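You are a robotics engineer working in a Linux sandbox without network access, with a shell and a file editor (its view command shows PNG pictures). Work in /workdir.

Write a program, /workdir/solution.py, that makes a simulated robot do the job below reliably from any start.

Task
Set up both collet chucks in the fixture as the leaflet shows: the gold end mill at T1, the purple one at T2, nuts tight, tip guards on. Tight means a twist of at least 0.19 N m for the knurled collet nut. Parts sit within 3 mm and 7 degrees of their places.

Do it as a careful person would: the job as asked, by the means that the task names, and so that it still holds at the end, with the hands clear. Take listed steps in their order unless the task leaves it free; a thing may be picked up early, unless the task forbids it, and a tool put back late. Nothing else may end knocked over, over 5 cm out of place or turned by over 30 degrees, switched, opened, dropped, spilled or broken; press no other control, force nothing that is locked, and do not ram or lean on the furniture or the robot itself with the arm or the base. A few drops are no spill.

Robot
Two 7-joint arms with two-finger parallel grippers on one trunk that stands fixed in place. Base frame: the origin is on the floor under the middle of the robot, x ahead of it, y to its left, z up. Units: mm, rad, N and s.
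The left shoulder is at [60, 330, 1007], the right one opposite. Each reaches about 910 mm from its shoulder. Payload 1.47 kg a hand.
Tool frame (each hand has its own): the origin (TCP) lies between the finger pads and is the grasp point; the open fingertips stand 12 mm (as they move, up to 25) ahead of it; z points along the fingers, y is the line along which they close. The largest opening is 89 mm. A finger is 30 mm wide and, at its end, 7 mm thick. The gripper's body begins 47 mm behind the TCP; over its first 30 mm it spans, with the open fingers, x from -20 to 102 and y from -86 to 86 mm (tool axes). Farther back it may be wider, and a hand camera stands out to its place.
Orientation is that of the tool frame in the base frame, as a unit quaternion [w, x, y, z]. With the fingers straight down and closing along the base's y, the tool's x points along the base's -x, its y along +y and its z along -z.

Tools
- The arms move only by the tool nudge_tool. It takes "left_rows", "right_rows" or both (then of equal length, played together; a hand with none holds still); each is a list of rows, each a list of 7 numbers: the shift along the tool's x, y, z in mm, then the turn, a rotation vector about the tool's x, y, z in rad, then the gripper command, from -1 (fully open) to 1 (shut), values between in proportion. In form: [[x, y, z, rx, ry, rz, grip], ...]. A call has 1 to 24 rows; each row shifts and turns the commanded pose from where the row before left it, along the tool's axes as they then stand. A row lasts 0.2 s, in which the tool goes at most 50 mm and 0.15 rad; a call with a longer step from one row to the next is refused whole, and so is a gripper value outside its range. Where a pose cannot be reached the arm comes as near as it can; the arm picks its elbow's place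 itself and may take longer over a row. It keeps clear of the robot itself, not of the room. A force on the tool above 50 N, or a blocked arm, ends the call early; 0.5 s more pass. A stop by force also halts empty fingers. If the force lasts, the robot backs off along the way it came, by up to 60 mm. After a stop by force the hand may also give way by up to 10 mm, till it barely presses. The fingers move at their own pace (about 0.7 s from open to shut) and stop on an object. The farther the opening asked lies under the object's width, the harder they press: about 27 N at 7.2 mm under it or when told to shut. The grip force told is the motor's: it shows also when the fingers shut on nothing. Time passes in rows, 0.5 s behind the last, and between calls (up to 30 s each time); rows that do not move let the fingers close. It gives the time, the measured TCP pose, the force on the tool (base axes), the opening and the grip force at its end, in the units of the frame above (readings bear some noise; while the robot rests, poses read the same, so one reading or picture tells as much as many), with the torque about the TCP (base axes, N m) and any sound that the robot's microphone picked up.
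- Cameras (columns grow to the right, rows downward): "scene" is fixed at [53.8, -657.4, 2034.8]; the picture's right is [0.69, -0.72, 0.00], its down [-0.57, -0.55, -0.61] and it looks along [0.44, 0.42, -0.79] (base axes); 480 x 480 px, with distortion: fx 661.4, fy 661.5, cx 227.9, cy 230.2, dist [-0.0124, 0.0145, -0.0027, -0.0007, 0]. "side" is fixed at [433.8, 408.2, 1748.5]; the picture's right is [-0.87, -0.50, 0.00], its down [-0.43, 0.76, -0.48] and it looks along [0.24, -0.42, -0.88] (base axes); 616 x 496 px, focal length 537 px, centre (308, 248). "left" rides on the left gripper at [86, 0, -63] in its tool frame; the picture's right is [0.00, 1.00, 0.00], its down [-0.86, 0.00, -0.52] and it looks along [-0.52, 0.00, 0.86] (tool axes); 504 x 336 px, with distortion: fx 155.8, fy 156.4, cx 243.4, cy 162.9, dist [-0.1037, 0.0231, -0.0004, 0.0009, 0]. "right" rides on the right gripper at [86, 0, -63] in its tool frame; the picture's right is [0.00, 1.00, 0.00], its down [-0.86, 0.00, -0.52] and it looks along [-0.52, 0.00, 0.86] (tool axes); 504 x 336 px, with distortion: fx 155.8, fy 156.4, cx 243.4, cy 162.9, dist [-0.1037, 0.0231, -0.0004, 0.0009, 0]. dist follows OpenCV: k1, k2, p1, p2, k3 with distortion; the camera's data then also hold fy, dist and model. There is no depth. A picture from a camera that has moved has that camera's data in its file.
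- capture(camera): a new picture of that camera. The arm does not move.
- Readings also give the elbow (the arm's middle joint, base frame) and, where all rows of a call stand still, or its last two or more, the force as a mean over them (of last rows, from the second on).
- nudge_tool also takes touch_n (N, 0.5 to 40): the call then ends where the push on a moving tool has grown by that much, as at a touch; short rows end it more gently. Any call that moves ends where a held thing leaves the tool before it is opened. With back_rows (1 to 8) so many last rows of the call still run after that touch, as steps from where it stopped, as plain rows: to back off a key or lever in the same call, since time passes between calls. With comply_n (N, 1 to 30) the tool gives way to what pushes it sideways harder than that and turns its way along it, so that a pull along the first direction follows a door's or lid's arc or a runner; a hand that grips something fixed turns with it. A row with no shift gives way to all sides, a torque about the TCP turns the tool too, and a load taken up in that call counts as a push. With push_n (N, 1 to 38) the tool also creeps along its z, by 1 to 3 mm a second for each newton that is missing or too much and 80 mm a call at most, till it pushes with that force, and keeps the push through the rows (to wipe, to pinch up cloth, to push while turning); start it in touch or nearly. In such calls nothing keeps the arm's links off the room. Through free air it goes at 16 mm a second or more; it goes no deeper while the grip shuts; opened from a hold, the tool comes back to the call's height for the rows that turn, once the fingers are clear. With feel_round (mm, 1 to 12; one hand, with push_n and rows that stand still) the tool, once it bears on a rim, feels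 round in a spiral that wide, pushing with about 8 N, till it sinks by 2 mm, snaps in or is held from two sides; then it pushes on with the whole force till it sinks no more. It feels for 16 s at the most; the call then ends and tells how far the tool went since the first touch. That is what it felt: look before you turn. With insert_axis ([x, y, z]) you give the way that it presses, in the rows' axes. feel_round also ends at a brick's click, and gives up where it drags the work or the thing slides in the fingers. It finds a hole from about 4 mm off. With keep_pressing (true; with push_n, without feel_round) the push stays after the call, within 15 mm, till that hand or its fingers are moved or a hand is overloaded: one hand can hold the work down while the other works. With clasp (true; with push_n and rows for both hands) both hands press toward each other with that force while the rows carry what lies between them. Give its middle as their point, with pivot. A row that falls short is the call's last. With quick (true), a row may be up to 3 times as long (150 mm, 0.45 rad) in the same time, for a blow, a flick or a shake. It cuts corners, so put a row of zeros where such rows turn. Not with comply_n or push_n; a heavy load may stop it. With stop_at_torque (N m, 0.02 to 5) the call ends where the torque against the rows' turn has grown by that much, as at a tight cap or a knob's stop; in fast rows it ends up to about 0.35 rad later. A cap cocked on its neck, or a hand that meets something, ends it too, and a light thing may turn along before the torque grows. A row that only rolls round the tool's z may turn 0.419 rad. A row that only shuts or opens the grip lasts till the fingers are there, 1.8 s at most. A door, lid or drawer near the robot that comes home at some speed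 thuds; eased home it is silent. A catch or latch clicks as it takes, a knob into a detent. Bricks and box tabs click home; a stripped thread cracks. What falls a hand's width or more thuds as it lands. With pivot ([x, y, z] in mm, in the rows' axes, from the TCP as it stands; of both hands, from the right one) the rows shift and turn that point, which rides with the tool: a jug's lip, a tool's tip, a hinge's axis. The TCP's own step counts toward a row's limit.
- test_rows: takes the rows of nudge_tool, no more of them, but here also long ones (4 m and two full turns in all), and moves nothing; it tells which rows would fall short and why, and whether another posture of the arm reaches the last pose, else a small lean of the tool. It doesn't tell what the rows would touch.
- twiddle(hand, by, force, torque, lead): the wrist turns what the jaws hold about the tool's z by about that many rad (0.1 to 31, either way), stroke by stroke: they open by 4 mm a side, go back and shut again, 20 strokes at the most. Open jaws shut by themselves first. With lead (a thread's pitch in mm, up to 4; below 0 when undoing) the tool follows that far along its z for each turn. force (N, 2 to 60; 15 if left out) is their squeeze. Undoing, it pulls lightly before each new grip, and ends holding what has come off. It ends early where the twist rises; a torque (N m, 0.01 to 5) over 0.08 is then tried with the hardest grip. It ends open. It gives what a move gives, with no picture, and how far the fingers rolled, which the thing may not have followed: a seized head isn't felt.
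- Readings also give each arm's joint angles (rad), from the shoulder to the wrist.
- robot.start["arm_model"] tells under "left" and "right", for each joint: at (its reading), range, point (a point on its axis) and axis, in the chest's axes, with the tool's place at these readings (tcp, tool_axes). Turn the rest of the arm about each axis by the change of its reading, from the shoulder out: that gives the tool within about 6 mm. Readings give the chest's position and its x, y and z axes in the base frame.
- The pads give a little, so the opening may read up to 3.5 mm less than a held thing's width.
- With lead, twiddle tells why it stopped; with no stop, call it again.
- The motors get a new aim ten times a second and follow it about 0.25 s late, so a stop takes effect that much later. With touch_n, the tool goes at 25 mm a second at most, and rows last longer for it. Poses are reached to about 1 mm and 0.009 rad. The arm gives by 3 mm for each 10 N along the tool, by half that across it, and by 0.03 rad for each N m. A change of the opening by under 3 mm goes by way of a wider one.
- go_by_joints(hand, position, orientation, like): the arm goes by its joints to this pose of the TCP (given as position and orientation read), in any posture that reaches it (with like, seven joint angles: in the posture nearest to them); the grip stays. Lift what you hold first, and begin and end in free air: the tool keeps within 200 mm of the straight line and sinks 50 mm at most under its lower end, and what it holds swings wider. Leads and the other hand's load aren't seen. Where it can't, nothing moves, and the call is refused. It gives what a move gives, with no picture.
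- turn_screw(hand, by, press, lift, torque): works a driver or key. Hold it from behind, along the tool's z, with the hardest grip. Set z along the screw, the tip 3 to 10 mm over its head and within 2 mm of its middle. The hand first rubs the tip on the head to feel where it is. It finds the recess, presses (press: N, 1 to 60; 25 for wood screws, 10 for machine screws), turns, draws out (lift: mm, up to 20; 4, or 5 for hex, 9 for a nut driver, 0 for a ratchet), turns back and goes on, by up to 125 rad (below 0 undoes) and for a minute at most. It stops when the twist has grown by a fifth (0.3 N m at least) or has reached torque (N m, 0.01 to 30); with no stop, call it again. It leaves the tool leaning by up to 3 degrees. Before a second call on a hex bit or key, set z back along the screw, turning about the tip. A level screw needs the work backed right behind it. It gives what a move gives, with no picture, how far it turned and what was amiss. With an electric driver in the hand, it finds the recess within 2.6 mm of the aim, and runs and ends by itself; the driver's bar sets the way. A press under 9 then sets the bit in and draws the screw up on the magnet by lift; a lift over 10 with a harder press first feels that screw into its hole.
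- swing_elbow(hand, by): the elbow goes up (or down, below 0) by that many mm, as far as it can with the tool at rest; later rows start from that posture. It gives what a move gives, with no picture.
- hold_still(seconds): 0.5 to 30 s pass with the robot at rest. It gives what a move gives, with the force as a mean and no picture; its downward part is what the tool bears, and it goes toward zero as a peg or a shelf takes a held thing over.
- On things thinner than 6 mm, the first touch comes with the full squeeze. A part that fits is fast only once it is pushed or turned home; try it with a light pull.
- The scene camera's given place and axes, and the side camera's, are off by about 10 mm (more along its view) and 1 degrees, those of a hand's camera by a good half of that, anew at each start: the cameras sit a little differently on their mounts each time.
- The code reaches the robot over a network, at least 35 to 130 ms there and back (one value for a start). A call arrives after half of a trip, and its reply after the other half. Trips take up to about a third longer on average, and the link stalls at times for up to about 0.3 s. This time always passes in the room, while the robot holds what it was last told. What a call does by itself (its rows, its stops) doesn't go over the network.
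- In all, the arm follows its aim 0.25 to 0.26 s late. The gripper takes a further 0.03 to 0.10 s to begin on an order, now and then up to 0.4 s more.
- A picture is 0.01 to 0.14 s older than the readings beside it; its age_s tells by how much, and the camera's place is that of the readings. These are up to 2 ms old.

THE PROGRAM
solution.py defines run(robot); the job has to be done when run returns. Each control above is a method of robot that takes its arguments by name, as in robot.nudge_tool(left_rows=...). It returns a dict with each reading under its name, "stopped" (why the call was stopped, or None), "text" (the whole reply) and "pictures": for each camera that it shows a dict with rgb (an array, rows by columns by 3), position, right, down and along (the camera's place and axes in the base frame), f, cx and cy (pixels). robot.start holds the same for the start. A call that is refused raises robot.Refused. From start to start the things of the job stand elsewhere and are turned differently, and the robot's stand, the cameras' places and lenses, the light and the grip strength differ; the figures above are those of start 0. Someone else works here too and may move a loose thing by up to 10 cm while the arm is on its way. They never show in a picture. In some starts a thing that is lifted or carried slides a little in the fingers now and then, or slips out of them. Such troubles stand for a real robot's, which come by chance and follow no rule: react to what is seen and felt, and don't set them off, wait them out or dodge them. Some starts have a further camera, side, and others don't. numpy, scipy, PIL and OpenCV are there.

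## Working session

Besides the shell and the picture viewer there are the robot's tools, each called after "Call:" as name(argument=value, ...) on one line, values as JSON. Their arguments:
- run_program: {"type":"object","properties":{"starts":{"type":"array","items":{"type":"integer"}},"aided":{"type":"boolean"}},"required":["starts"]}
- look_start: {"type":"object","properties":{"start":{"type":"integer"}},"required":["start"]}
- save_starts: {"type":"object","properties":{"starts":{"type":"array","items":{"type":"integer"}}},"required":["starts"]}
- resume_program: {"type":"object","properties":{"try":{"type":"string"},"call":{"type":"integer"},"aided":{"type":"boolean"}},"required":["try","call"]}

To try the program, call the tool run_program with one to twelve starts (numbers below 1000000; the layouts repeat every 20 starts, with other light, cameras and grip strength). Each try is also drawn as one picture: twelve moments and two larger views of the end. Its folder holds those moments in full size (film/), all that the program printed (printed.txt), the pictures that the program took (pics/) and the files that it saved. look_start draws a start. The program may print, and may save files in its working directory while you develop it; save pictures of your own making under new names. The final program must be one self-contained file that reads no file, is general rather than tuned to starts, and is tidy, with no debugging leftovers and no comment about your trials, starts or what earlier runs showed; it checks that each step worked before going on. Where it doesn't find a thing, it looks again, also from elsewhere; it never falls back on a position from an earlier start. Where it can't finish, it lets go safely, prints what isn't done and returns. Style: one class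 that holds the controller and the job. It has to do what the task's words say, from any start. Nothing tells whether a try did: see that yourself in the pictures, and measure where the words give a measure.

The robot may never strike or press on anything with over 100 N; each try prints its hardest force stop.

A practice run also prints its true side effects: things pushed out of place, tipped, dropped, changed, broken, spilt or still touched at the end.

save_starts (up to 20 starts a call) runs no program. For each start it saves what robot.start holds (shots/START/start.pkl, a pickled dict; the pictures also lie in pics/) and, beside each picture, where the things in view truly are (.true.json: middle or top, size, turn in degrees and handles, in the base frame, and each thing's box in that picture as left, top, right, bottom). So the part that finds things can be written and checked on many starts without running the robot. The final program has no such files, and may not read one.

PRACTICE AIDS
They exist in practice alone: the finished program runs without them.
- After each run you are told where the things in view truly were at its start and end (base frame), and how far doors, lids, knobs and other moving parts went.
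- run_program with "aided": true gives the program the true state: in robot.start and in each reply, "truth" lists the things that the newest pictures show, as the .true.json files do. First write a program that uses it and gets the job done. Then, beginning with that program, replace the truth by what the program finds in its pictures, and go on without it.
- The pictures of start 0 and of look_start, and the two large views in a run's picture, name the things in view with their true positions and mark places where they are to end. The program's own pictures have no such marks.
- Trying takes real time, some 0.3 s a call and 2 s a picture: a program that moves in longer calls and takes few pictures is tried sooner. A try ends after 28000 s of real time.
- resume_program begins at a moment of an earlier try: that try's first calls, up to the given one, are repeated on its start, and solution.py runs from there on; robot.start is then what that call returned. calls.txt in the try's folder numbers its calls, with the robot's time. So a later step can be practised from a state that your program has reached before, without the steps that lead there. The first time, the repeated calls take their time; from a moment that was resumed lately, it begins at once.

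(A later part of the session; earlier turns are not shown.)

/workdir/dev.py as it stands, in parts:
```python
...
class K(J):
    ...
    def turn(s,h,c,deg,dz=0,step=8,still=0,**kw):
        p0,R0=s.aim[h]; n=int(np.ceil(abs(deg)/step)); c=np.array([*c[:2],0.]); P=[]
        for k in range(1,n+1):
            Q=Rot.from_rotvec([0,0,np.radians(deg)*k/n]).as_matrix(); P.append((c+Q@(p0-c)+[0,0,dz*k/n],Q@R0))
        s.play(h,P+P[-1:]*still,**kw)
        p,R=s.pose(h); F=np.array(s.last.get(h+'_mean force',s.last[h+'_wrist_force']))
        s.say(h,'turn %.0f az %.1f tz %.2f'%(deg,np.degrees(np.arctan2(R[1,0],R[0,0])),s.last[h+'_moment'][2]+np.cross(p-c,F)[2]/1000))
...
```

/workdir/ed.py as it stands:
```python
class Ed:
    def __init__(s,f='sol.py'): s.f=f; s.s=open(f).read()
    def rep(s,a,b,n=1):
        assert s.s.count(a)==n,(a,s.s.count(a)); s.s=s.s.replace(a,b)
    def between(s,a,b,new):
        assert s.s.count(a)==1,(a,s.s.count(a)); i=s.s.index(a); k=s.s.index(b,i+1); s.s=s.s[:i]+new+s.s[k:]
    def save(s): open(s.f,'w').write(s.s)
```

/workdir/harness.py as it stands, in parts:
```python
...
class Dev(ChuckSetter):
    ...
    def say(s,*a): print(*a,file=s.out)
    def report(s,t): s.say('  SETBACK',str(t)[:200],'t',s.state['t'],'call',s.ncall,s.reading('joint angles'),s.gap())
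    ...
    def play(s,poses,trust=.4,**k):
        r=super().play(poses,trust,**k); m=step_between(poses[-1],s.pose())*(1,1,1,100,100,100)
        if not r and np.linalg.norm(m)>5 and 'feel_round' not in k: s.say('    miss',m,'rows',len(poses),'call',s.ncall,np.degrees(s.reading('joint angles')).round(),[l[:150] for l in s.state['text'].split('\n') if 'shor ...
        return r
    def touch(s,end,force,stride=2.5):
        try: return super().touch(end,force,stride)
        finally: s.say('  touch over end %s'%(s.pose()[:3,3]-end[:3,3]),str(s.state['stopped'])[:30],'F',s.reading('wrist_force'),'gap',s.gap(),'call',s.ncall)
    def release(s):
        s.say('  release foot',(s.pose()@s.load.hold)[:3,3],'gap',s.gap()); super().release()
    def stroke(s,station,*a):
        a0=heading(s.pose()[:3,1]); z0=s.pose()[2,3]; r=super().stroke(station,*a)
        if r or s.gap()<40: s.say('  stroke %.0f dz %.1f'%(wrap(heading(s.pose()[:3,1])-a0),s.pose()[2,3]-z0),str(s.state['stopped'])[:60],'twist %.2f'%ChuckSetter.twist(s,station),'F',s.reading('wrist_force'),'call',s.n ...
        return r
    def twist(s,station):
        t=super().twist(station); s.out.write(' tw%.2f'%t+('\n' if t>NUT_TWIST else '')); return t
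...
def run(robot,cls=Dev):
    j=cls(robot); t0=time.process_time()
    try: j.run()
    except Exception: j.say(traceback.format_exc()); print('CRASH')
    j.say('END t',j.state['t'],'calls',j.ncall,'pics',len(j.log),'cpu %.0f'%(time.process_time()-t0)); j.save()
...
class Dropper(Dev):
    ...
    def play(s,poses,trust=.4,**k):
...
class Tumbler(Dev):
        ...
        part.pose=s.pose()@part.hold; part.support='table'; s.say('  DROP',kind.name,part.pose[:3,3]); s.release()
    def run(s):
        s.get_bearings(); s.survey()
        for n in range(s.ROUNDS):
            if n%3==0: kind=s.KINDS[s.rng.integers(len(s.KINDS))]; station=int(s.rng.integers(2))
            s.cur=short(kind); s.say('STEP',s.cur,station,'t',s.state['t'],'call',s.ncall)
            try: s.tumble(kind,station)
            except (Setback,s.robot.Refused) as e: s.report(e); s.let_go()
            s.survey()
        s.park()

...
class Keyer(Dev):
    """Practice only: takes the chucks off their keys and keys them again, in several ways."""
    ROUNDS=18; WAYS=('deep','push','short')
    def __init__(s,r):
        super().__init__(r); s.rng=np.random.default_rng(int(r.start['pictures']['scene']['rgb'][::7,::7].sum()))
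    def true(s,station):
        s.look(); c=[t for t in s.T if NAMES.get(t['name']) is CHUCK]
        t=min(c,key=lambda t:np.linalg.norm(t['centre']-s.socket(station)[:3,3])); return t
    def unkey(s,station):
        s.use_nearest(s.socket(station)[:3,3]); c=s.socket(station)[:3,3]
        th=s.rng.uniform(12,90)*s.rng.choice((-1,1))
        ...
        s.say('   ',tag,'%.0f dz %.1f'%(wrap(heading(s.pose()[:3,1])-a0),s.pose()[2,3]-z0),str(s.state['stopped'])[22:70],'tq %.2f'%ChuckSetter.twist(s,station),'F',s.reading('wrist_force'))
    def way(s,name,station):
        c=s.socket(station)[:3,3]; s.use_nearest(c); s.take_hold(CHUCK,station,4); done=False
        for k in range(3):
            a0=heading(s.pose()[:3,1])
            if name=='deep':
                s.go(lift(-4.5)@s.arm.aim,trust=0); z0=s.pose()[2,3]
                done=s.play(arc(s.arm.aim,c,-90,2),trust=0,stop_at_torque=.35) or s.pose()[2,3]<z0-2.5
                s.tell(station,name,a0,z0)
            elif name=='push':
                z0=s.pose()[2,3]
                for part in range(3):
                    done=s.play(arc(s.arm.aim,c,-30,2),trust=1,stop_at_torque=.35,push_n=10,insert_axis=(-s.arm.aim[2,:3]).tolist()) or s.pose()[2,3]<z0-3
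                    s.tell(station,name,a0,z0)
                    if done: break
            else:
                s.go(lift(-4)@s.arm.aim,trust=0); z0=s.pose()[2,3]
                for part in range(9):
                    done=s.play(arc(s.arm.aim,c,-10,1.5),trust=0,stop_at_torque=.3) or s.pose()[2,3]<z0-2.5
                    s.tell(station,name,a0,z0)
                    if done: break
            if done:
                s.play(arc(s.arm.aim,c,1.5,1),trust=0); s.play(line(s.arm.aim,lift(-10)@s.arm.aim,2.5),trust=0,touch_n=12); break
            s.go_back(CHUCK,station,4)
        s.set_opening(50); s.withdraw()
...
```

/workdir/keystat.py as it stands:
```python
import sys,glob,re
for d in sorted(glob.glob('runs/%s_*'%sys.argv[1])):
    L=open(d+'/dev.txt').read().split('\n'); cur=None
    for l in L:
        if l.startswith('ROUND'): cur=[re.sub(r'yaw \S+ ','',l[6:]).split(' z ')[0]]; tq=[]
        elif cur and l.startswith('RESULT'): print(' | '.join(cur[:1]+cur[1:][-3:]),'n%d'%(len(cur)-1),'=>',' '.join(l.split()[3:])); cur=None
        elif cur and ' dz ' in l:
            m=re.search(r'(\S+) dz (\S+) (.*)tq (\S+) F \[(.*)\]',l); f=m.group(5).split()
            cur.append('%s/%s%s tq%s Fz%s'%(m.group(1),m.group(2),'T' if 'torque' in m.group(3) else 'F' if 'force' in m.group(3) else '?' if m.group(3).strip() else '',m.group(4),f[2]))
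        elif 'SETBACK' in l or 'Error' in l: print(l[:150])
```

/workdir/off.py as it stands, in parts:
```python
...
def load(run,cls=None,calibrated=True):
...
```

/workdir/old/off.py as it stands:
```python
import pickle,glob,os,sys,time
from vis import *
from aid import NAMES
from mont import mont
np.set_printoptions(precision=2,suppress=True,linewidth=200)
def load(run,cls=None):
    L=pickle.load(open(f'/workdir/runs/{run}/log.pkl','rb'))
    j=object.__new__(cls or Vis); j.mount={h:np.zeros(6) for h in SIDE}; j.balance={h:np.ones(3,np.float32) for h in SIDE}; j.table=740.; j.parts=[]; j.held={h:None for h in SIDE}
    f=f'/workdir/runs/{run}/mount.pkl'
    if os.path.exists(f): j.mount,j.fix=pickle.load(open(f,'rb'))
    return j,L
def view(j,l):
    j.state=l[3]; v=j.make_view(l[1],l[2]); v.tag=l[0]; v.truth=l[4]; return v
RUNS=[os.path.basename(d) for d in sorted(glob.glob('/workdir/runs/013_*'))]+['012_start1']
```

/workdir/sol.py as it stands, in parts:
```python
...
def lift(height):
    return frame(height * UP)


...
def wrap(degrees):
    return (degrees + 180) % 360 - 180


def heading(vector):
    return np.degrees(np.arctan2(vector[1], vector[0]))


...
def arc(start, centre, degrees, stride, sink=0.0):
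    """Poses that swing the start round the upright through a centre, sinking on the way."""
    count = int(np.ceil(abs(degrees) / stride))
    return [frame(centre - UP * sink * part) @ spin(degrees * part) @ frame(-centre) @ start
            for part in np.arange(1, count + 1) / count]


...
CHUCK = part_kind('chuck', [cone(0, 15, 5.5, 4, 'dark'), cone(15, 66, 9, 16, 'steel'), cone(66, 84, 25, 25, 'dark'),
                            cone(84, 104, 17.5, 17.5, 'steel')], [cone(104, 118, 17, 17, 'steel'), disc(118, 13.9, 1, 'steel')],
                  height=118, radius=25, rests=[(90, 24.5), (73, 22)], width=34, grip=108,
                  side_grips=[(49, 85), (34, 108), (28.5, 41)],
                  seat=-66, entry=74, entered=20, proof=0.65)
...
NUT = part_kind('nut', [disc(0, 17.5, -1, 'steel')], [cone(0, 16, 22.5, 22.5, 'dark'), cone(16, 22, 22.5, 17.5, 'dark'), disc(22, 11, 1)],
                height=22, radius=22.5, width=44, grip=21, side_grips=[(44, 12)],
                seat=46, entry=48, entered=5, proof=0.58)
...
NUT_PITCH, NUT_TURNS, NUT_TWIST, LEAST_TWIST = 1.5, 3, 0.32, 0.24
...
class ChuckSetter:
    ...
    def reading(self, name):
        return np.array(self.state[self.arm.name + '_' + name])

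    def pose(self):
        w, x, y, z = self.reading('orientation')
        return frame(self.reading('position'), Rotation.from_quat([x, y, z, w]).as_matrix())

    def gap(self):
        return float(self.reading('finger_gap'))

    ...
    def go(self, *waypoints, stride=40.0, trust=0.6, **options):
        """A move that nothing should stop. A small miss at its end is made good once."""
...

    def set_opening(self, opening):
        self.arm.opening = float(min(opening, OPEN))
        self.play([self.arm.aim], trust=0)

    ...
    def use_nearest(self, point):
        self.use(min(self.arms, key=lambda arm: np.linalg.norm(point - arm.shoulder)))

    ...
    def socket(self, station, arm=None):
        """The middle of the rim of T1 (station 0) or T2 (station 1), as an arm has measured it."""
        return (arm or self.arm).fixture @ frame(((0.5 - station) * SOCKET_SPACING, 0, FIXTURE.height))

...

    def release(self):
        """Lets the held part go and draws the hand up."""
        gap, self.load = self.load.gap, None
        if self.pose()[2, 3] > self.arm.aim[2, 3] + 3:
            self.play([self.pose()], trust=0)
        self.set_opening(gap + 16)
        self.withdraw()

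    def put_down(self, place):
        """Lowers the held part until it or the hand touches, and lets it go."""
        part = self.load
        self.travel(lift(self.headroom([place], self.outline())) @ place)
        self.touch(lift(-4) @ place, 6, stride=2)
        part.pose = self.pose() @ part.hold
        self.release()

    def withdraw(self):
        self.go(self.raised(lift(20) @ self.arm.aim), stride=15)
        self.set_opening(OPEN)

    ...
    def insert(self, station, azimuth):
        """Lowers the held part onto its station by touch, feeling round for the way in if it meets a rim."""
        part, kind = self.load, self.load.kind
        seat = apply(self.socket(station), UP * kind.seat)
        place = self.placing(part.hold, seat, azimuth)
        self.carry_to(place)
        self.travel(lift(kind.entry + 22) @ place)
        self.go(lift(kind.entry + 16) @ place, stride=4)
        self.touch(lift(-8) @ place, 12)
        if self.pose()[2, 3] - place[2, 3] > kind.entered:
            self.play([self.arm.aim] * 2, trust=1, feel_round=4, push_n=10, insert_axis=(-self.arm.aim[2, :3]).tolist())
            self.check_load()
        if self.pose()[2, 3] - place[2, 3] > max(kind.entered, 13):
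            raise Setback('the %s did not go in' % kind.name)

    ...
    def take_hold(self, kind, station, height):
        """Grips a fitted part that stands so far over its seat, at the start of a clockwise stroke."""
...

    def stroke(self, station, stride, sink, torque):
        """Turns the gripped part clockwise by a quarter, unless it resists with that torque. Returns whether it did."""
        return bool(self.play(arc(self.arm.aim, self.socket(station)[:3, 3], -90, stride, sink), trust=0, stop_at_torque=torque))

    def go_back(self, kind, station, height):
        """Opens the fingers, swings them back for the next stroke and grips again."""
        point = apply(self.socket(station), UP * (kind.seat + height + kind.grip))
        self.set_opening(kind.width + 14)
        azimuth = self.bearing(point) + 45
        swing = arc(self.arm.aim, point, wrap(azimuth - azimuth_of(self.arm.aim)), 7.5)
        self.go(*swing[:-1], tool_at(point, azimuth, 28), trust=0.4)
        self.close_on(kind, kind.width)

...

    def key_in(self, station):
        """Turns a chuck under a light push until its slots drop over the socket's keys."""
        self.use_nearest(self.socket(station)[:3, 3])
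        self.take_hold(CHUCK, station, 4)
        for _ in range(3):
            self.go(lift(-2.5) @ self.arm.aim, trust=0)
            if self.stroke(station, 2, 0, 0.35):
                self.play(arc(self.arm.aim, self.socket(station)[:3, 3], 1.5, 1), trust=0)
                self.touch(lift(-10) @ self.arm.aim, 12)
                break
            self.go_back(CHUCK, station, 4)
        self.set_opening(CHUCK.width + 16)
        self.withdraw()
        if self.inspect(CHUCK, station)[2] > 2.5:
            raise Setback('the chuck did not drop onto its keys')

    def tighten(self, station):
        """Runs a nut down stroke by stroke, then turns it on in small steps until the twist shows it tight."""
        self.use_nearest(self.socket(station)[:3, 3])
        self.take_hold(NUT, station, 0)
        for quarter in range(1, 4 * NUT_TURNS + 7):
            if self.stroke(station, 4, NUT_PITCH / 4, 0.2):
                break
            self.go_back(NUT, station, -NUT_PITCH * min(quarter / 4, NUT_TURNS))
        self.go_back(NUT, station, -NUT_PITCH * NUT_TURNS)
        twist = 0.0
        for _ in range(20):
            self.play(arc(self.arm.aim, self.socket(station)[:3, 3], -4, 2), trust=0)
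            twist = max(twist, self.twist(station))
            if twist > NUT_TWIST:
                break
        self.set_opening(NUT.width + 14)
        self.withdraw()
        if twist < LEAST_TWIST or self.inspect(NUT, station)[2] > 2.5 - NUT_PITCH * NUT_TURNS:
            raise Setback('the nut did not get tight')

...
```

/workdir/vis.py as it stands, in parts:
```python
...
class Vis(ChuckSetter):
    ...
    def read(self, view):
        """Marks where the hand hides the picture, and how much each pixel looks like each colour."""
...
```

```bash
cd /workdir; python - <<'E'
from ed import Ed
e=Ed('sol.py')
s=open('sol.py').read()
a=s.index("    def stroke(self, station"); b=s.index("    def go_back(")
s=s[:a]+'''    def turn(self, station, degrees, stride, sink=0.0, trust=0, **options):
        """Turns the gripped part clockwise round its station. Returns why it stopped, if it did."""
        return self.play(arc(self.arm.aim, self.socket(station)[:3, 3], -degrees, stride, sink), trust, **options)

'''+s[b:]
a=s.index("    def key_in("); b=s.index("        self.set_opening(CHUCK.width + 16)")
s=s[:a]+'''    def feel_for_keys(self, station):
        """Turns the gripped chuck bit by bit under a light push, by a quarter at most. Returns whether it met the keys.

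        It has met them when it sinks, or when it will not turn even with the push taken off.
        """
        start = self.pose()
        for _ in range(9):
            caught = self.turn(station, 10, 1.5, trust=1, stop_at_torque=0.3, **self.downward_push(9))
            if self.pose()[2, 3] < start[2, 3] - 3.5:
                return True
            if caught and self.turn(station, 6, 1.5, sink=-3, stop_at_torque=0.3):
                return True
        return False

    def key_in(self, station):
        """Turns a chuck until its slots drop over the socket's keys, and pushes it home."""
        self.use_nearest(self.socket(station)[:3, 3])
        self.take_hold(CHUCK, station, 4)
        for _ in range(5):
            if self.feel_for_keys(station):
                self.turn(station, -1.5, 1)
                self.touch(lift(-10) @ self.arm.aim, 12)
                break
            self.go_back(CHUCK, station, 4)
'''+s[b:]
s=s.replace("if self.stroke(station, 4, NUT_PITCH / 4, 0.2):","if self.turn(station, 90, 4, NUT_PITCH / 4, stop_at_torque=0.2):")
s=s.replace("self.play(arc(self.arm.aim, self.socket(station)[:3, 3], -4, 2), trust=0)","self.turn(station, 4, 2)")
s=s.replace("trust=1, feel_round=4, push_n=10, insert_axis=(-self.arm.aim[2, :3]).tolist())","trust=1, feel_round=4, **self.downward_push(10))")
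s=s.replace('''    def set_opening(self, opening):''','''    def downward_push(self, force):
        return {'push_n': force, 'insert_axis': (-self.arm.aim[2, :3]).tolist()}

    def set_opening(self, opening):''')
open('sol.py','w').write(s)
h=open('harness.py').read()
a=h.index("    def stroke(s,station,*a):"); b=h.index("    def twist(s,station):")
h=h[:a]+'''    def turn(s,station,deg,*a,**k):
        a0=heading(s.pose()[:3,1]); z0=s.pose()[2,3]; r=super().turn(station,deg,*a,**k); dz=s.pose()[2,3]-z0
        if r or (s.gap()<40 and (abs(dz)>1.5 or getattr(s,'loud',0))): s.say('  turn%d %.0f dz %.1f'%(deg,wrap(heading(s.pose()[:3,1])-a0),dz),str(s.state['stopped'])[22:70],'tq %.2f'%ChuckSetter.twist(s,station),'F',s.reading('wrist_force'),'call',s.ncall)
        return r
'''+h[b:]
a=h.index("    def way(s,name,station):"); b=h.index("    def run(s):",a)
h=h[:a]+'''    def way(s,name,station):
        s.loud=1
        try: s.key_in(station)
        except Setback as e: s.report(e)
'''+h[b:]
h=h.replace("WAYS=('deep','push','short')","WAYS=('new',)")
open('harness.py','w').write(h)
E
grep -n "\.stroke\|def turn\|downward_push" sol.py; grep -n "turn=\|turn)" sol.py | head -20
```

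```text
268:    def downward_push(self, force):
1146:            self.play([self.arm.aim] * 2, trust=1, feel_round=4, **self.downward_push(10))
1210:    def turn(self, station, degrees, stride, sink=0.0, trust=0, **options):
1235:            caught = self.turn(station, 10, 1.5, trust=1, stop_at_torque=0.3, **self.downward_push(9))
66:def line(start, end, stride, turn=0.14):
69:    count = int(max(1, np.ceil(np.linalg.norm(shift) / stride), np.ceil(np.linalg.norm(rotation) / turn)))
380:        if abs(turn) > 150:
675:                self.travel(self.viewpoint(rim, (-back, -arm.side * aside, height), 31, arm.side * turn))
716:    def viewpoint(self, point, offset, tilt, turn=0.0):
725:    def survey(self, turn=0.0):
731:                self.travel(self.viewpoint(arm.fixture[:3, 3] + (-back, arm.side * aside, 0), (0, 0, 320), 26, turn))
1034:                    places = [self.placing(np.linalg.inv(grasp.pose) @ part.pose, seat, self.bearing(seat, arm) + turn)
1288:                    self.survey(turn)
```

Call:
run_program(starts=[28,29,32], aided=true)

```text
start 28: the program ran to its end; ended at 1313 s after 856 calls; force stops 0; side effects: none; picture: runs/036_start28/film.png
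truly, at the start (base frame, mm): collet chuck middle [698.0, 233.0, 807.0], turned -11.0 degrees; yellow ringed collet middle [584.0, -164.0, 758.0], turned 88.0 degrees; gold coated end mill middle [770.0, -310.0, 779.0], turned 72.0 degrees; yellow tip guard middle [622.0, -254.0, 752.0], turned 108.0 degrees; collet chuck middle [724.0, 147.0, 807.0], turned 31.0 degrees; blue ringed collet middle [682.0, -387.0, 758.0], turned 116.0 degrees; purple coated end mill middle [753.0, -363.0, 782.0], turned 112.0 degrees; blue tip guard middle [520.0, -328.0, 752.0], turned 123.0 degrees; knurled collet nut middle [544.0, 165.0, 751.0], turned 124.0 degrees; knurled collet nut middle [545.0, 269.0, 751.0], turned 68.0 degrees
truly, at the end (base frame, mm): collet chuck middle [723.0, -116.0, 817.0], turned -90.0 degrees; yellow ringed collet middle [584.0, -164.0, 758.0], turned 88.0 degrees; gold coated end mill middle [770.0, -310.0, 779.0], turned 72.0 degrees; yellow tip guard middle [622.0, -254.0, 752.0], turned 108.0 degrees; collet chuck middle [725.0, 5.0, 824.0], turned -55.0 degrees; blue ringed collet middle [682.0, -387.0, 758.0], turned 116.0 degrees; purple coated end mill middle [753.0, -363.0, 782.0], turned 112.0 degrees; blue tip guard middle [520.0, -328.0, 752.0], turned 123.0 degrees; knurled collet nut middle [544.0, 165.0, 751.0], turned 124.0 degrees; knurled collet nut middle [545.0, 269.0, 751.0], turned 68.0 degrees; chuck stand middle [711.0, 190.0, 777.0], turned -73.0 degrees; end mill stand middle [761.0, -336.0, 755.0], turned -108.0 degrees

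start 29: the program ran to its end; ended at 1018 s after 697 calls; force stops 0; side effects: none; picture: runs/036_start29/film.png
truly, at the start (base frame, mm): collet chuck middle [699.0, 231.0, 807.0], turned -47.0 degrees; yellow ringed collet middle [579.0, -213.0, 758.0], turned 109.0 degrees; gold coated end mill middle [749.0, -298.0, 779.0], turned 120.0 degrees; yellow tip guard middle [653.0, -288.0, 752.0], turned 72.0 degrees; collet chuck middle [671.0, 146.0, 807.0], turned -5.0 degrees; blue ringed collet middle [707.0, -412.0, 758.0], turned 94.0 degrees; purple coated end mill middle [777.0, -347.0, 782.0], turned 160.0 degrees; blue tip guard middle [621.0, -236.0, 752.0], turned 95.0 degrees; knurled collet nut middle [573.0, 176.0, 751.0], turned 91.0 degrees; knurled collet nut middle [536.0, 276.0, 751.0], turned 95.0 degrees; chuck stand middle [685.0, 189.0, 777.0], turned -109.0 degrees
truly, at the end (base frame, mm): collet chuck middle [723.0, -115.0, 817.0], turned 89.0 degrees; yellow ringed collet middle [579.0, -213.0, 758.0], turned 109.0 degrees; gold coated end mill middle [749.0, -298.0, 779.0], turned 120.0 degrees; yellow tip guard middle [653.0, -288.0, 752.0], turned 72.0 degrees; collet chuck middle [724.0, 6.0, 824.0], turned -175.0 degrees; blue ringed collet middle [707.0, -412.0, 758.0], turned 94.0 degrees; purple coated end mill middle [777.0, -347.0, 782.0], turned 160.0 degrees; blue tip guard middle [621.0, -236.0, 752.0], turned 95.0 degrees; knurled collet nut middle [573.0, 176.0, 751.0], turned 91.0 degrees; knurled collet nut middle [536.0, 276.0, 751.0], turned 95.0 degrees; chuck stand middle [685.0, 189.0, 777.0], turned -109.0 degrees; end mill stand middle [763.0, -323.0, 755.0], turned -60.0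 degrees

start 32: the program ran to its end; ended at 1035 s after 722 calls; force stops 0; side effects: none; picture: runs/036_start32/film.png
truly, at the start (base frame, mm): collet chuck middle [683.0, 282.0, 807.0], turned -5.0 degrees; yellow ringed collet middle [545.0, -166.0, 758.0], turned 75.0 degrees; gold coated end mill middle [750.0, -254.0, 779.0], turned 122.0 degrees; yellow tip guard middle [590.0, -239.0, 752.0], turned 90.0 degrees; collet chuck middle [718.0, 199.0, 807.0], turned 37.0 degrees; blue ringed collet middle [645.0, -247.0, 758.0], turned 65.0 degrees; purple coated end mill middle [780.0, -301.0, 782.0], turned 162.0 degrees; blue tip guard middle [581.0, -374.0, 752.0], turned 98.0 degrees; knurled collet nut middle [581.0, 192.0, 751.0], turned 92.0 degrees; knurled collet nut middle [533.0, 124.0, 751.0], turned 105.0 degrees; chuck stand middle [700.0, 240.0, 777.0], turned -67.0 degrees
truly, at the end (base frame, mm): collet chuck middle [723.0, -115.0, 817.0], turned -90.0 degrees; yellow ringed collet middle [545.0, -166.0, 758.0], turned 75.0 degrees; gold coated end mill middle [750.0, -254.0, 779.0], turned 122.0 degrees; yellow tip guard middle [590.0, -239.0, 752.0], turned 90.0 degrees; collet chuck middle [725.0, 5.0, 824.0], turned 124.0 degrees; blue ringed collet middle [645.0, -247.0, 758.0], turned 65.0 degrees; purple coated end mill middle [780.0, -301.0, 782.0], turned 162.0 degrees; blue tip guard middle [581.0, -374.0, 752.0], turned 98.0 degrees; knurled collet nut middle [581.0, 192.0, 751.0], turned 92.0 degrees; knurled collet nut middle [533.0, 124.0, 751.0], turned 105.0 degrees; chuck stand middle [700.0, 240.0, 777.0], turned -67.0 degrees; end mill stand middle [765.0, -278.0, 755.0], turned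 -58.0 degrees
```

```bash
cd /workdir; python keystat.py 036 | sed 's/ tq[-0-9.]*//g' | cut -c1-130
```

```text
  SETBACK stopped in row 2 (left hand): the held thing left the tool; the commanded pose is now the measured one t 148.1 call 92 [
  SETBACK stopped in row 2 (left hand): the held thing left the tool; the commanded pose is now the measured one t 201.3 call 122 
  SETBACK the chuck did not drop onto its keys t 251.6 call 155 [ 0.   0.5  0.6  1.8 -0.7  0.4  0.5] 88.7
new 0 togo 94 | -10/-0.7 Fz9. | -9/-6.7T Fz1.1 | 1/0.0 Fz0.3 n11 => OK yaw 91 tilt 0 t 51
new 0 togo 15 | -9/-1.4 Fz7.7 | -7/-6.6T Fz-0.7 | 1/0.0 Fz0.2 n3 => OK yaw 90 tilt 0 t 19
new 0 togo 52 | -10/-0.2 Fz8.9 | -7/-7.1T Fz-0.2 | 1/0.0 Fz0.2 n7 => OK yaw 90 tilt 0 t 27
new 0 togo 77 | -10/-0.4 Fz9.2 | -8/-7.2T Fz-0.2 | 1/0.0 Fz1.1 n9 => OK yaw 90 tilt 0 t 31
  SETBACK stopped in row 2 (left hand): the held thing left the tool; the commanded pose is now the measured one t 615.7 call 394 
new 0 togo 131 | -10/0.1 Fz8.7 | -10/0.1 Fz9.6 | -10/-0.2 Fz9.6 n9 => FAIL yaw 24 tilt 0 t 30
  SETBACK stopped in row 2 (left hand): the held thing left the tool; the commanded pose is now the measured one t 644.4 call 413 
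new 0 togo 114 | -10/-0.3 Fz9. | -10/0.1 Fz8.3 | -10/0.1 Fz9.4 n9 => FAIL yaw 1 tilt 0 t 29
  SETBACK the chuck did not drop onto its keys t 674.0 call 437 [ 0.2  0.5  0.4  1.9 -0.4  0.4  0.3] 89.0
new 0 togo 91 | -6/0.2T Fz0.4 | -1/0.0T Fz0.2 | 2/0.0 Fz0. n9 => FAIL yaw -56 tilt 0 t 30
new 0 togo 34 | -10/-1.2 Fz9.2 | -5/-6.7T Fz2. | 2/0.0 Fz1.3 n5 => OK yaw -90 tilt 0 t 24
  SETBACK stopped in row 2 (left hand): the held thing left the tool; the commanded pose is now the measured one t 743.8 call 486 
new 0 togo 159 | -10/-0.1 Fz9.7 | -10/0.2 Fz9. | -10/-0.2 Fz10.8 n9 => FAIL yaw -132 tilt 0 t 30
new 0 togo 138 | -10/-0.3 Fz8.3 | -11/-7.0 Fz3.7 | 1/0.1 Fz2.7 n19 => OK yaw 91 tilt 0 t 60
new 0 togo 85 | -10/-0.4 Fz8.9 | -8/-6.8T Fz0. | 2/0.0 Fz1. n10 => OK yaw 90 tilt 0 t 33
  SETBACK the chuck did not drop onto its keys t 902.4 call 593 [ 0.3  0.5  0.3  1.9 -0.4  0.4  0.3] 88.7
new 0 togo 93 | -6/-0.2T Fz-0.1 | -0/0.1T Fz0.7 | 2/0.0 Fz0.7 n9 => FAIL yaw -55 tilt 0 t 32
  SETBACK the chuck did not drop onto its keys t 954.9 call 629 [ 0.8  0.4 -0.4  2.   0.3  0.4 -0.1] 89.0
new 1 togo 98 | -6/-0.1T Fz-0.2 | -1/-0.2T Fz0. | 2/0.0 Fz-0.4 n9 => FAIL yaw 124 tilt 0 t 31
new 1 togo 34 | -10/-0.6 Fz8.8 | -10/-6.9 Fz3. | 1/0.0 Fz3.2 n28 => OK yaw -88 tilt 0 t 88
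new 1 togo 38 | -10/-1.0 Fz7. | -10/-6.7 Fz6.9 | 1/0.0 Fz7.8 n5 => OK yaw -91 tilt 0 t 23
new 1 togo 79 | -10/-0.2 Fz10. | -9/-7.3T Fz1.5 | 1/0.0 Fz0. n9 => OK yaw -91 tilt 0 t 32
  SETBACK the chuck did not drop onto its keys t 1284.5 call 833 [ 0.5  0.3 -0.   2.  -0.   0.4  0. ] 88.7
new 1 togo 167 | -10/0.2 Fz11.2 | -10/-0.2 Fz9.9 | -10/-0.1 Fz9.1 n45 => FAIL yaw -57 tilt 0 t 141
new 1 togo 33 | -10/-1.6 Fz9.1 | -5/-6.0T Fz-0.8 | 2/0.0 Fz0.5 n5 => OK yaw -90 tilt 0 t 24
  SETBACK the chuck did not drop onto its keys t 268.2 call 171 [ 0.1  0.5  0.5  1.9 -0.6  0.4  0.4] 89.0
new 0 togo 118 | -8/-0.1T Fz0.1 | -1/0.0T Fz0.4 | 2/0.0 Fz-0.6 n11 => FAIL yaw 124 tilt 0 t 38
new 0 togo 34 | -10/-0.5 Fz8. | -6/-7.5T Fz2.3 | 2/0.0 Fz0.8 n5 => OK yaw 90 tilt 0 t 24
new 0 togo 24 | -10/-0.6 Fz9. | -10/-6.7 Fz5.9 | 1/0.0 Fz7.2 n4 => OK yaw 89 tilt 0 t 22
  SETBACK the fingers missed the chuck t 376.8 call 251 [ 0.6  0.8 -0.   1.2 -0.5  0.8  1.2] 54.3
new 0 togo 160 | -10/0.0 Fz9.3 | -10/0.2 Fz10.1 | -10/0.0 Fz8.9 n9 => FAIL yaw 53 tilt 0 t 34
  SETBACK stopped in row 2 (left hand): the held thing left the tool; the commanded pose is now the measured one t 406.3 call 270 
new 0 togo 143 | -10/0.0 Fz9.4 | -10/0.0 Fz9.6 | -10/0.0 Fz10.1 n9 => FAIL yaw 28 tilt 0 t 30
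  SETBACK the chuck did not drop onto its keys t 441.3 call 296 [ 0.2  0.5  0.4  1.9 -0.4  0.4  0.3] 88.7
new 0 togo 118 | -8/-0.3T Fz-0.3 | -0/0.0T Fz0.2 | 2/0.0 Fz0.5 n11 => FAIL yaw -56 tilt 0 t 35
new 0 togo 34 | -10/-0.6 Fz8.5 | -6/-7.1T Fz1.8 | 1/0.0 Fz0.4 n5 => OK yaw -90 tilt 0 t 23
new 0 togo 21 | -10/-0.1 Fz9.3 | -10/-7.8 Fz1.9 | 1/-0.1 Fz4.2 n3 => OK yaw -88 tilt 0 t 19
new 0 togo 62 | -10/-0.3 Fz9.9 | -5/-6.7T Fz1.4 | 2/0.0 Fz0.5 n8 => OK yaw -89 tilt 0 t 28
new 0 togo 74 | -10/-0.6 Fz8.4 | -10/-7.1 Fz9.1 | 1/0.0 Fz6.6 n9 => OK yaw -91 tilt 0 t 32
  SETBACK stopped in row 2 (left hand): the held thing left the tool; the commanded pose is now the measured one t 634.7 call 440 
new 0 togo 145 | -10/0.0 Fz8.6 | -10/-0.1 Fz9.4 | -10/-0.2 Fz8.6 n9 => FAIL yaw -155 tilt 0 t 30
  SETBACK stopped in row 2 (left hand): the held thing left the tool; the commanded pose is now the measured one t 664.1 call 459 
new 0 togo 115 | -10/0.0 Fz9.7 | -10/-0.1 Fz8.9 | -10/-0.1 Fz8.4 n9 => FAIL yaw -175 tilt 0 t 29
new 1 togo 42 | -10/0.0 Fz9.2 | -10/-3.5 Fz5.3 | 1/-3.8 Fz1.6 n5 => OK yaw -88 tilt 0 t 23
new 1 togo 31 | -10/0.0 Fz8.4 | -10/-7.5 Fz2.3 | 1/0.0 Fz2.5 n4 => OK yaw -88 tilt 0 t 21
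new 1 togo 114 | -10/0.3 Fz9.9 | -9/-7.0 Fz3.1 | 1/-0.1 Fz2.9 n16 => OK yaw 89 tilt 0 t 54
new 1 togo 66 | -10/0.1 Fz9.3 | -10/-7.3 Fz2.9 | 1/0.0 Fz4.7 n8 => OK yaw 92 tilt 0 t 29
new 1 togo 125 | -9/0.1 Fz9.6 | -10/-7.3 Fz9.7 | 1/0.0 Fz9.1 n19 => OK yaw -91 tilt 0 t 63
new 1 togo 137 | -10/0.2 Fz8.9 | -10/-7.6 Fz7.6 | 1/0.0 Fz6.5 n19 => OK yaw 89 tilt 0 t 61
  SETBACK the chuck did not drop onto its keys t 148.9 call 98 [ 0.4  0.4  0.2  1.9 -0.2  0.3  0.2] 88.6
  SETBACK stopped in row 2 (left hand): the held thing left the tool; the commanded pose is now the measured one t 311.5 call 201 
new 0 togo 144 | -10/0.0 Fz9.4 | -10/-0.3 Fz9.1 | -10/0.2 Fz8.3 n9 => FAIL yaw -151 tilt 0 t 32
  SETBACK the fingers missed the chuck t 344.9 call 222 [ 0.6  0.8 -0.1  1.2 -0.4  0.8  1.1] 53.6
new 0 togo 119 | -10/0.0 Fz9.7 | -10/0.0 Fz8.7 | -10/0.0 Fz8.7 n9 => FAIL yaw -169 tilt 0 t 33
  SETBACK stopped in row 2 (left hand): the held thing left the tool; the commanded pose is now the measured one t 373.5 call 241 
new 0 togo 101 | -10/0.0 Fz8.5 | -10/-0.1 Fz10.6 | -10/-0.1 Fz7.9 n9 => FAIL yaw 169 tilt 0 t 29
new 0 togo 79 | -10/-0.2 Fz7.7 | -10/-7.1 Fz5.3 | 1/0.0 Fz5.1 n9 => OK yaw 89 tilt 0 t 31
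  SETBACK stopped in row 2 (left hand): the held thing left the tool; the commanded pose is now the measured one t 449.0 call 294 
new 0 togo 158 | -10/0.0 Fz8.7 | -10/-0.1 Fz8.5 | -10/-0.1 Fz9.5 n9 => FAIL yaw 52 tilt 0 t 31
new 0 togo 142 | -10/-0.6 Fz9.5 | -10/-7.3 Fz8.7 | 0/0.0 Fz8.1 n19 => OK yaw -92 tilt 0 t 59
new 0 togo 29 | -10/-0.7 Fz8.2 | -10/-6.9 Fz4.7 | 1/0.0 Fz4.4 n4 => OK yaw -89 tilt 0 t 21
new 0 togo 40 | -10/0.0 Fz8.8 | -10/-7.3 Fz4.2 | 1/0.0 Fz3.6 n5 => OK yaw -88 tilt 0 t 23
new 0 togo 40 | -10/-0.1 Fz8.4 | -10/-7.3 Fz2.8 | 1/0.1 Fz4.7 n5 => OK yaw -88 tilt 0 t 24
new 0 togo 53 | -10/-0.3 Fz11.1 | -7/-6.8T Fz0.7 | 1/0.0 Fz1.1 n7 => OK yaw -90 tilt 0 t 26
new 0 togo 58 | -10/-0.4 Fz9.4 | -10/-6.7T Fz0.3 | 1/0.0 Fz1. n7 => OK yaw -91 tilt 0 t 26
  SETBACK the chuck did not drop onto its keys t 751.1 call 519 [ 0.3  0.4  0.3  1.9 -0.3  0.4  0.2] 89.1
new 0 togo 97 | -6/-0.2T Fz-0.4 | -0/0.0T Fz-0.4 | 1/0.0 Fz-0.4 n9 => FAIL yaw 124 tilt 0 t 31
  SETBACK stopped in row 2 (right hand): the held thing left the tool; the commanded pose is now the measured one t 802.8 call 550
new 1 togo 114 | -10/0.1 Fz8.3 | -10/-0.2 Fz7.9 | -10/0.0 Fz9.6 n9 => FAIL yaw -173 tilt 0 t 30
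new 1 togo 97 | -10/-0.2 Fz8.6 | -10/-7.2 Fz7.2 | 1/-0.1 Fz8. n11 => OK yaw 90 tilt 0 t 41
new 1 togo 147 | -10/-0.1 Fz9.3 | -10/-7.4 Fz6.8 | 1/0.1 Fz7.5 n19 => OK yaw -91 tilt 0 t 59
new 1 togo 31 | -10/0.0 Fz8.5 | -10/-7.0 Fz3.6 | 1/0.0 Fz3. n4 => OK yaw -89 tilt 0 t 21
new 1 togo 178 | -1/-0.1T Fz0.2 | -1/0.1T Fz-1.3 | 1/0.0 Fz0.8 n5 => OK yaw -92 tilt 0 t 22
new 1 togo 50 | -10/-1.3 Fz8. | -5/-6.3T Fz0.9 | 1/0.0 Fz1.1 n7 => OK yaw -90 tilt 0 t 26
```

```bash
cd /workdir; grep -n -B4 -A2 "SETBACK stopped in row 2\|fingers missed" runs/036_start32/dev.txt | cut -c1-170 | head -34; sed -n 196,203p runs/036_start32/calls.txt; ls runs/036_start32/ | head
```

```text
46-  turn10 -10 dz 0.0  tq 0.12 F [-1.6  1.9  9.4] call 196
47-  turn10 -10 dz -0.3  tq 0.07 F [-0.6  3.7  9.1] call 197
48-  turn10 -10 dz 0.2  tq 0.11 F [-0.5  2.1  8.3] call 198
49-    miss [-6.5 -0.5  7.9  0.3 -0.7  0.3] rows 14 call 200 [ 34.  47.  -4.  72. -26.  46.  66.] []
50:  SETBACK stopped in row 2 (left hand): the held thing left the tool; the commanded pose is now the measured one t 311.5 call 201 [ 0.6  0.8 -0.1  1.2 -0.4  0.8  1.1] 
51-RESULT new 0 FAIL yaw -151 tilt 0 t 32
52-ROUND new 0 yaw -151 togo 119 z 824 call 204
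--
59-  turn10 -10 dz 0.0  tq 0.03 F [-2.1  0.8  9.7] call 215
60-  turn10 -10 dz 0.0  tq 0.07 F [-3.4  0.2  8.7] call 216
61-  turn10 -10 dz 0.0  tq 0.09 F [0.1 1.2 8.7] call 217
62-    miss [-5.4 -1.5  8.1  0.1 -1.1  1.3] rows 13 call 219 [ 35.  47.  -6.  72. -23.  46.  64.] []
63:  SETBACK the fingers missed the chuck t 344.9 call 222 [ 0.6  0.8 -0.1  1.2 -0.4  0.8  1.1] 53.6
64-RESULT new 0 FAIL yaw -169 tilt 0 t 33
65-ROUND new 0 yaw -169 togo 101 z 824 call 225
--
72-  turn10 -10 dz 0.0  tq 0.34 F [-2.7  1.4  8.5] call 236
73-  turn10 -10 dz -0.1  tq 0.20 F [-3.6  3.5 10.6] call 237
74-  turn10 -10 dz -0.1  tq 0.11 F [0.7 1.9 7.9] call 238
75-    miss [-5.4 -0.5  5.6  0.  -0.9  0.7] rows 13 call 240 [ 37.  47.  -8.  72. -21.  45.  63.] []
76:  SETBACK stopped in row 2 (left hand): the held thing left the tool; the commanded pose is now the measured one t 373.5 call 241 [ 0.6  0.8 -0.2  1.3 -0.4  0.8  1.1] 
77-RESULT new 0 FAIL yaw 169 tilt 0 t 29
78-ROUND new 0 yaw 169 togo 79 z 824 call 244
--
99-  turn10 -10 dz 0.0  tq 0.13 F [-1.1  0.7  8.7] call 289
100-  turn10 -10 dz -0.1  tq 0.09 F [-1.6  2.   8.5] call 290
101-  turn10 -10 dz -0.1  tq 0.10 F [-0.4  1.   9.5] call 291
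102-    miss [-5.6  1.1  6.5  0.4 -0.9  0.8] rows 13 call 293 [ 36.  47.  -7.  71. -23.  46.  64.] []
103:  SETBACK stopped in row 2 (left hand): the held thing left the tool; the commanded pose is now the measured one t 449.0 call 294 [ 0.6  0.8 -0.1  1.2 -0.4  0.8  1.1]
104-RESULT new 0 FAIL yaw 52 tilt 0 t 31
105-ROUND new 0 yaw 52 togo 142 z 824 call 297
--
206-  turn10 -10 dz 0.1  tq 0.12 F [-1.  -0.9  8.3] call 545
207-  turn10 -10 dz -0.2  tq 0.10 F [-2.1 -0.9  7.9] call 546
196 300.6 s nudge_tool
197 302.5 s nudge_tool
198 304.9 s nudge_tool
199 306.3 s nudge_tool
200 310.4 s nudge_tool
201 311.5 s nudge_tool
202 311.6 s capture
203 311.6 s capture
calls.txt
dev.txt
film
film.png
log.pkl
mount.pkl
pics
printed.txt
solution.py
```

```bash
cd /workdir; python - <<'E'
s=open('sol.py').read()
a=s.index("    def feel_for_keys("); b=s.index("    def key_in(")
s=s[:a]+'''    def feel_for_keys(self, station):
        """Turns the gripped chuck bit by bit under a light push, by a quarter at most. Returns whether it met the keys.

        It has met them when it sinks, or when it will not turn even after it is eased up over a snag.
        """
        level = self.pose()[2, 3]
        self.go(lift(-3.5) @ self.arm.aim, trust=0)
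        for _ in range(9):
            caught = self.turn(station, 10, 1.5, stop_at_torque=0.3)
            if self.pose()[2, 3] < level - 4:
                return True
            if caught:
                self.go(lift(3) @ self.arm.aim, trust=0)
                if self.turn(station, 7, 1.5, stop_at_torque=0.3):
                    return True
                self.go(lift(-6.5) @ self.arm.aim, trust=0)
        return False

'''+s[b:]
s=s.replace("trust=1, feel_round=4, **self.downward_push(10))","trust=1, feel_round=4, push_n=10, insert_axis=(-self.arm.aim[2, :3]).tolist())")
s=s.replace('''    def downward_push(self, force):
        return {'push_n': force, 'insert_axis': (-self.arm.aim[2, :3]).tolist()}

''','')
s=s.replace('''    def turn(self, station, degrees, stride, sink=0.0, trust=0, **options):''','''    def turn(self, station, degrees, stride, sink=0.0, **options):''').replace("-degrees, stride, sink), trust, **options)","-degrees, stride, sink), trust=0, **options)")
open('sol.py','w').write(s)
E
grep -n -A32 "def feel_for_keys" sol.py; grep -A6 "ROUND short" runs/035_start27/dev.txt | head -14 | cut -c1-120
```

```text
1225:    def feel_for_keys(self, station):
1226-        """Turns the gripped chuck bit by bit under a light push, by a quarter at most. Returns whether it met the keys.
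1227-
1228-        It has met them when it sinks, or when it will not turn even after it is eased up over a snag.
1229-        """
1230-        level = self.pose()[2, 3]
1231-        self.go(lift(-3.5) @ self.arm.aim, trust=0)
1232-        for _ in range(9):
1233-            caught = self.turn(station, 10, 1.5, stop_at_torque=0.3)
1234-            if self.pose()[2, 3] < level - 4:
1235-                return True
1236-            if caught:
1237-                self.go(lift(3) @ self.arm.aim, trust=0)
1238-                if self.turn(station, 7, 1.5, stop_at_torque=0.3):
1239-                    return True
1240-                self.go(lift(-6.5) @ self.arm.aim, trust=0)
1241-        return False
1242-
1243-    def key_in(self, station):
1244-        """Turns a chuck until its slots drop over the socket's keys, and pushes it home."""
1245-        self.use_nearest(self.socket(station)[:3, 3])
1246-        self.take_hold(CHUCK, station, 4)
1247-        for _ in range(5):
1248-            if self.feel_for_keys(station):
1249-                self.turn(station, -1.5, 1)
1250-                self.touch(lift(-10) @ self.arm.aim, 12)
1251-                break
1252-            self.go_back(CHUCK, station, 4)
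1253-        self.set_opening(CHUCK.width + 16)
1254-        self.withdraw()
1255-        if self.inspect(CHUCK, station)[2] > 2.5:
1256-            raise Setback('the chuck did not drop onto its keys')
1257-
ROUND short 0 yaw -56 togo 34 z 824 call 228
    short -10 dz 0.2  tq 0.03 F [0.9 1.  4.5]
    short -20 dz 0.1  tq -0.01 F [0.7 0.9 4.8]
    short -30 dz 0.0  tq 0.09 F [ 2.7 -0.8  4. ]
    short -35 dz -7.1  hand): the torque grew by the amount asked; the tq 0.00 F [-0.3 -0.7  0.6]
    miss [ 4.5  0.  -8.8 -0.3  1.2  0.1] rows 4 call 239 [ 13.  43.  18.  84. -34.  30.  35.] []
    miss [ 4.4  0.1 -8.8 -0.2  1.4 -0.1] rows 1 call 240 [ 13.  42.  18.  84. -34.  30.  35.] []
--
ROUND short 0 yaw 55 togo 145 z 824 call 296
    short -10 dz 0.0  tq 0.02 F [-0.8  0.8  3.7]
    short -20 dz -0.2  tq 0.03 F [-0.4  1.2  3.4]
    short -30 dz -0.2  tq 0.06 F [-1.2  0.   4.4]
    short -40 dz -0.2  tq 0.04 F [-0.3  0.4  4.6]
    short -50 dz -0.2  tq 0.02 F [1.5 0.  4.3]
```

```bash
cd /workdir; python - <<'E'
s=open('sol.py').read()
a=s.index("        level = self.pose()[2, 3]\n        self.go(lift(-3.5)"); b=s.index("    def key_in(")
s=s[:a]+'''        self.go(lift(-4) @ self.arm.aim, trust=0)
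        level = self.pose()[2, 3]
        for _ in range(9):
            caught = self.turn(station, 10, 1.5, stop_at_torque=0.3)
            if self.pose()[2, 3] < level - 2.5:
                return True
            if caught:
                self.go(lift(3) @ self.arm.aim, trust=0)
                return bool(self.turn(station, 7, 1.5, stop_at_torque=0.3))
        return False

'''+s[b:]
old='''    def release(self):
        """Lets the held part go and draws the hand up."""
        gap, self.load = self.load.gap, None
        if self.pose()[2, 3] > self.arm.aim[2, 3] + 3:
            self.play([self.pose()], trust=0)
        self.set_opening(gap + 16)
        self.withdraw()
'''
new='''    def release(self):
        """Takes off any push, lets go of what the fingers hold and draws the hand up."""
        gap, self.load = self.load.gap if self.load else self.gap(), None
        if self.pose()[2, 3] > self.arm.aim[2, 3] + 3:
            self.play([self.pose()], trust=0)
        self.set_opening(gap + 16)
        self.withdraw()
'''
assert old in s; s=s.replace(old,new)
old='''        self.set_opening(CHUCK.width + 16)
        self.withdraw()
'''
assert old in s; s=s.replace(old,"        self.release()\n")
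old='''        self.set_opening(NUT.width + 14)
        self.withdraw()
'''
assert old in s; s=s.replace(old,"        self.release()\n")
open('sol.py','w').write(s)
h=open('harness.py').read()
h=h.replace("        s.say('  release foot',(s.pose()@s.load.hold)[:3,3],'gap',s.gap()); super().release()","        if s.load: s.say('  release foot',(s.pose()@s.load.hold)[:3,3],'gap',s.gap())\n        super().release()")
open('harness.py','w').write(h)
E
grep -n -A14 "def let_go" sol.py
```

```text
1148:    def let_go(self):
1149-        """After a setback, puts what the hand still holds back where it was, and draws the hand up as far as it can."""
1150-        if self.load:
1151-            with suppress(*self.troubles):
1152-                self.check_load()
1153-                self.put_down(self.load.grasp)
1154-        with suppress(*self.troubles):
1155-            if self.load:
1156-                self.release()
1157-            else:
1158-                self.withdraw()
1159-
1160-    # ------------------------------------------------------------------- steps
1161-
1162-    def fetch(self, part, station):
```

```bash
cd /workdir; python - <<'E'
s=open('sol.py').read()
old='''            if self.load:
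                self.release()
            else:
                self.withdraw()
'''
new='''            if self.arm.opening == 0:
                self.release()
            else:
                self.withdraw()
'''
assert old in s; s=s.replace(old,new)
open('sol.py','w').write(s)
E
sed -i 's/ROUNDS=18; WAYS/ROUNDS=15; WAYS/' harness.py
```

```text
(no output)
```

Call:
run_program(starts=[28,32,33], aided=true)

```text
start 28: the program ran to its end; ended at 1189 s after 785 calls; force stops 0; side effects: none; picture: runs/037_start28/film.png
truly, at the start (base frame, mm): collet chuck middle [698.0, 233.0, 807.0], turned -11.0 degrees; yellow ringed collet middle [584.0, -164.0, 758.0], turned 88.0 degrees; gold coated end mill middle [770.0, -310.0, 779.0], turned 72.0 degrees; yellow tip guard middle [622.0, -254.0, 752.0], turned 108.0 degrees; collet chuck middle [724.0, 147.0, 807.0], turned 31.0 degrees; blue ringed collet middle [682.0, -387.0, 758.0], turned 116.0 degrees; purple coated end mill middle [753.0, -363.0, 782.0], turned 112.0 degrees; blue tip guard middle [520.0, -328.0, 752.0], turned 123.0 degrees; knurled collet nut middle [544.0, 165.0, 751.0], turned 124.0 degrees; knurled collet nut middle [545.0, 269.0, 751.0], turned 68.0 degrees
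truly, at the end (base frame, mm): collet chuck middle [723.0, -116.0, 817.0], turned 90.0 degrees; yellow ringed collet middle [584.0, -164.0, 758.0], turned 88.0 degrees; gold coated end mill middle [770.0, -310.0, 779.0], turned 72.0 degrees; yellow tip guard middle [622.0, -254.0, 752.0], turned 108.0 degrees; collet chuck middle [723.0, 5.0, 817.0], turned -91.0 degrees; blue ringed collet middle [682.0, -387.0, 758.0], turned 116.0 degrees; purple coated end mill middle [753.0, -363.0, 782.0], turned 112.0 degrees; blue tip guard middle [520.0, -328.0, 752.0], turned 123.0 degrees; knurled collet nut middle [544.0, 165.0, 751.0], turned 124.0 degrees; knurled collet nut middle [545.0, 269.0, 751.0], turned 68.0 degrees; chuck stand middle [711.0, 190.0, 777.0], turned -73.0 degrees; end mill stand middle [761.0, -336.0, 755.0], turned -108.0 degrees

start 32: the program ran to its end; ended at 1012 s after 714 calls; force stops 0; side effects: none; picture: runs/037_start32/film.png
truly, at the start (base frame, mm): collet chuck middle [683.0, 282.0, 807.0], turned -5.0 degrees; yellow ringed collet middle [545.0, -166.0, 758.0], turned 75.0 degrees; gold coated end mill middle [750.0, -254.0, 779.0], turned 122.0 degrees; yellow tip guard middle [590.0, -239.0, 752.0], turned 90.0 degrees; collet chuck middle [718.0, 199.0, 807.0], turned 37.0 degrees; blue ringed collet middle [645.0, -247.0, 758.0], turned 65.0 degrees; purple coated end mill middle [780.0, -301.0, 782.0], turned 162.0 degrees; blue tip guard middle [581.0, -374.0, 752.0], turned 98.0 degrees; knurled collet nut middle [581.0, 192.0, 751.0], turned 92.0 degrees; knurled collet nut middle [533.0, 124.0, 751.0], turned 105.0 degrees; chuck stand middle [700.0, 240.0, 777.0], turned -67.0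 degrees
truly, at the end (base frame, mm): collet chuck middle [723.0, -115.0, 817.0], turned 91.0 degrees; yellow ringed collet middle [545.0, -166.0, 758.0], turned 75.0 degrees; gold coated end mill middle [750.0, -254.0, 779.0], turned 122.0 degrees; yellow tip guard middle [590.0, -239.0, 752.0], turned 90.0 degrees; collet chuck middle [724.0, 5.0, 817.0], turned 90.0 degrees; blue ringed collet middle [645.0, -247.0, 758.0], turned 65.0 degrees; purple coated end mill middle [780.0, -301.0, 782.0], turned 162.0 degrees; blue tip guard middle [581.0, -374.0, 752.0], turned 98.0 degrees; knurled collet nut middle [581.0, 192.0, 751.0], turned 92.0 degrees; knurled collet nut middle [533.0, 124.0, 751.0], turned 105.0 degrees; chuck stand middle [700.0, 240.0, 777.0], turned -67.0 degrees; end mill stand middle [765.0, -278.0, 755.0], turned -58.0 degrees

start 33: the program ran to its end; ended at 1162 s after 782 calls; force stops 0; side effects: none; picture: runs/037_start33/film.png
truly, at the start (base frame, mm): collet chuck middle [689.0, 226.0, 807.0], turned -44.0 degrees; yellow ringed collet middle [661.0, -195.0, 758.0], turned 126.0 degrees; gold coated end mill middle [742.0, -283.0, 779.0], turned 65.0 degrees; yellow tip guard middle [601.0, -341.0, 752.0], turned 56.0 degrees; collet chuck middle [663.0, 140.0, 807.0], turned -2.0 degrees; blue ringed collet middle [719.0, -220.0, 758.0], turned 92.0 degrees; purple coated end mill middle [718.0, -334.0, 782.0], turned 105.0 degrees; blue tip guard middle [640.0, -336.0, 752.0], turned 63.0 degrees; knurled collet nut middle [546.0, 152.0, 751.0], turned 91.0 degrees; knurled collet nut middle [552.0, 285.0, 751.0], turned 110.0 degrees
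truly, at the end (base frame, mm): collet chuck middle [723.0, -115.0, 817.0], turned -91.0 degrees; yellow ringed collet middle [661.0, -195.0, 758.0], turned 126.0 degrees; gold coated end mill middle [742.0, -283.0, 779.0], turned 65.0 degrees; yellow tip guard middle [601.0, -341.0, 752.0], turned 56.0 degrees; collet chuck middle [723.0, 5.0, 817.0], turned -89.0 degrees; blue ringed collet middle [719.0, -220.0, 758.0], turned 92.0 degrees; purple coated end mill middle [718.0, -334.0, 782.0], turned 105.0 degrees; blue tip guard middle [640.0, -336.0, 752.0], turned 63.0 degrees; knurled collet nut middle [546.0, 152.0, 751.0], turned 91.0 degrees; knurled collet nut middle [552.0, 285.0, 751.0], turned 110.0 degrees; chuck stand middle [676.0, 183.0, 777.0], turned -106.0 degrees; end mill stand middle [730.0, -309.0, 755.0], turned -115.0 degrees
```

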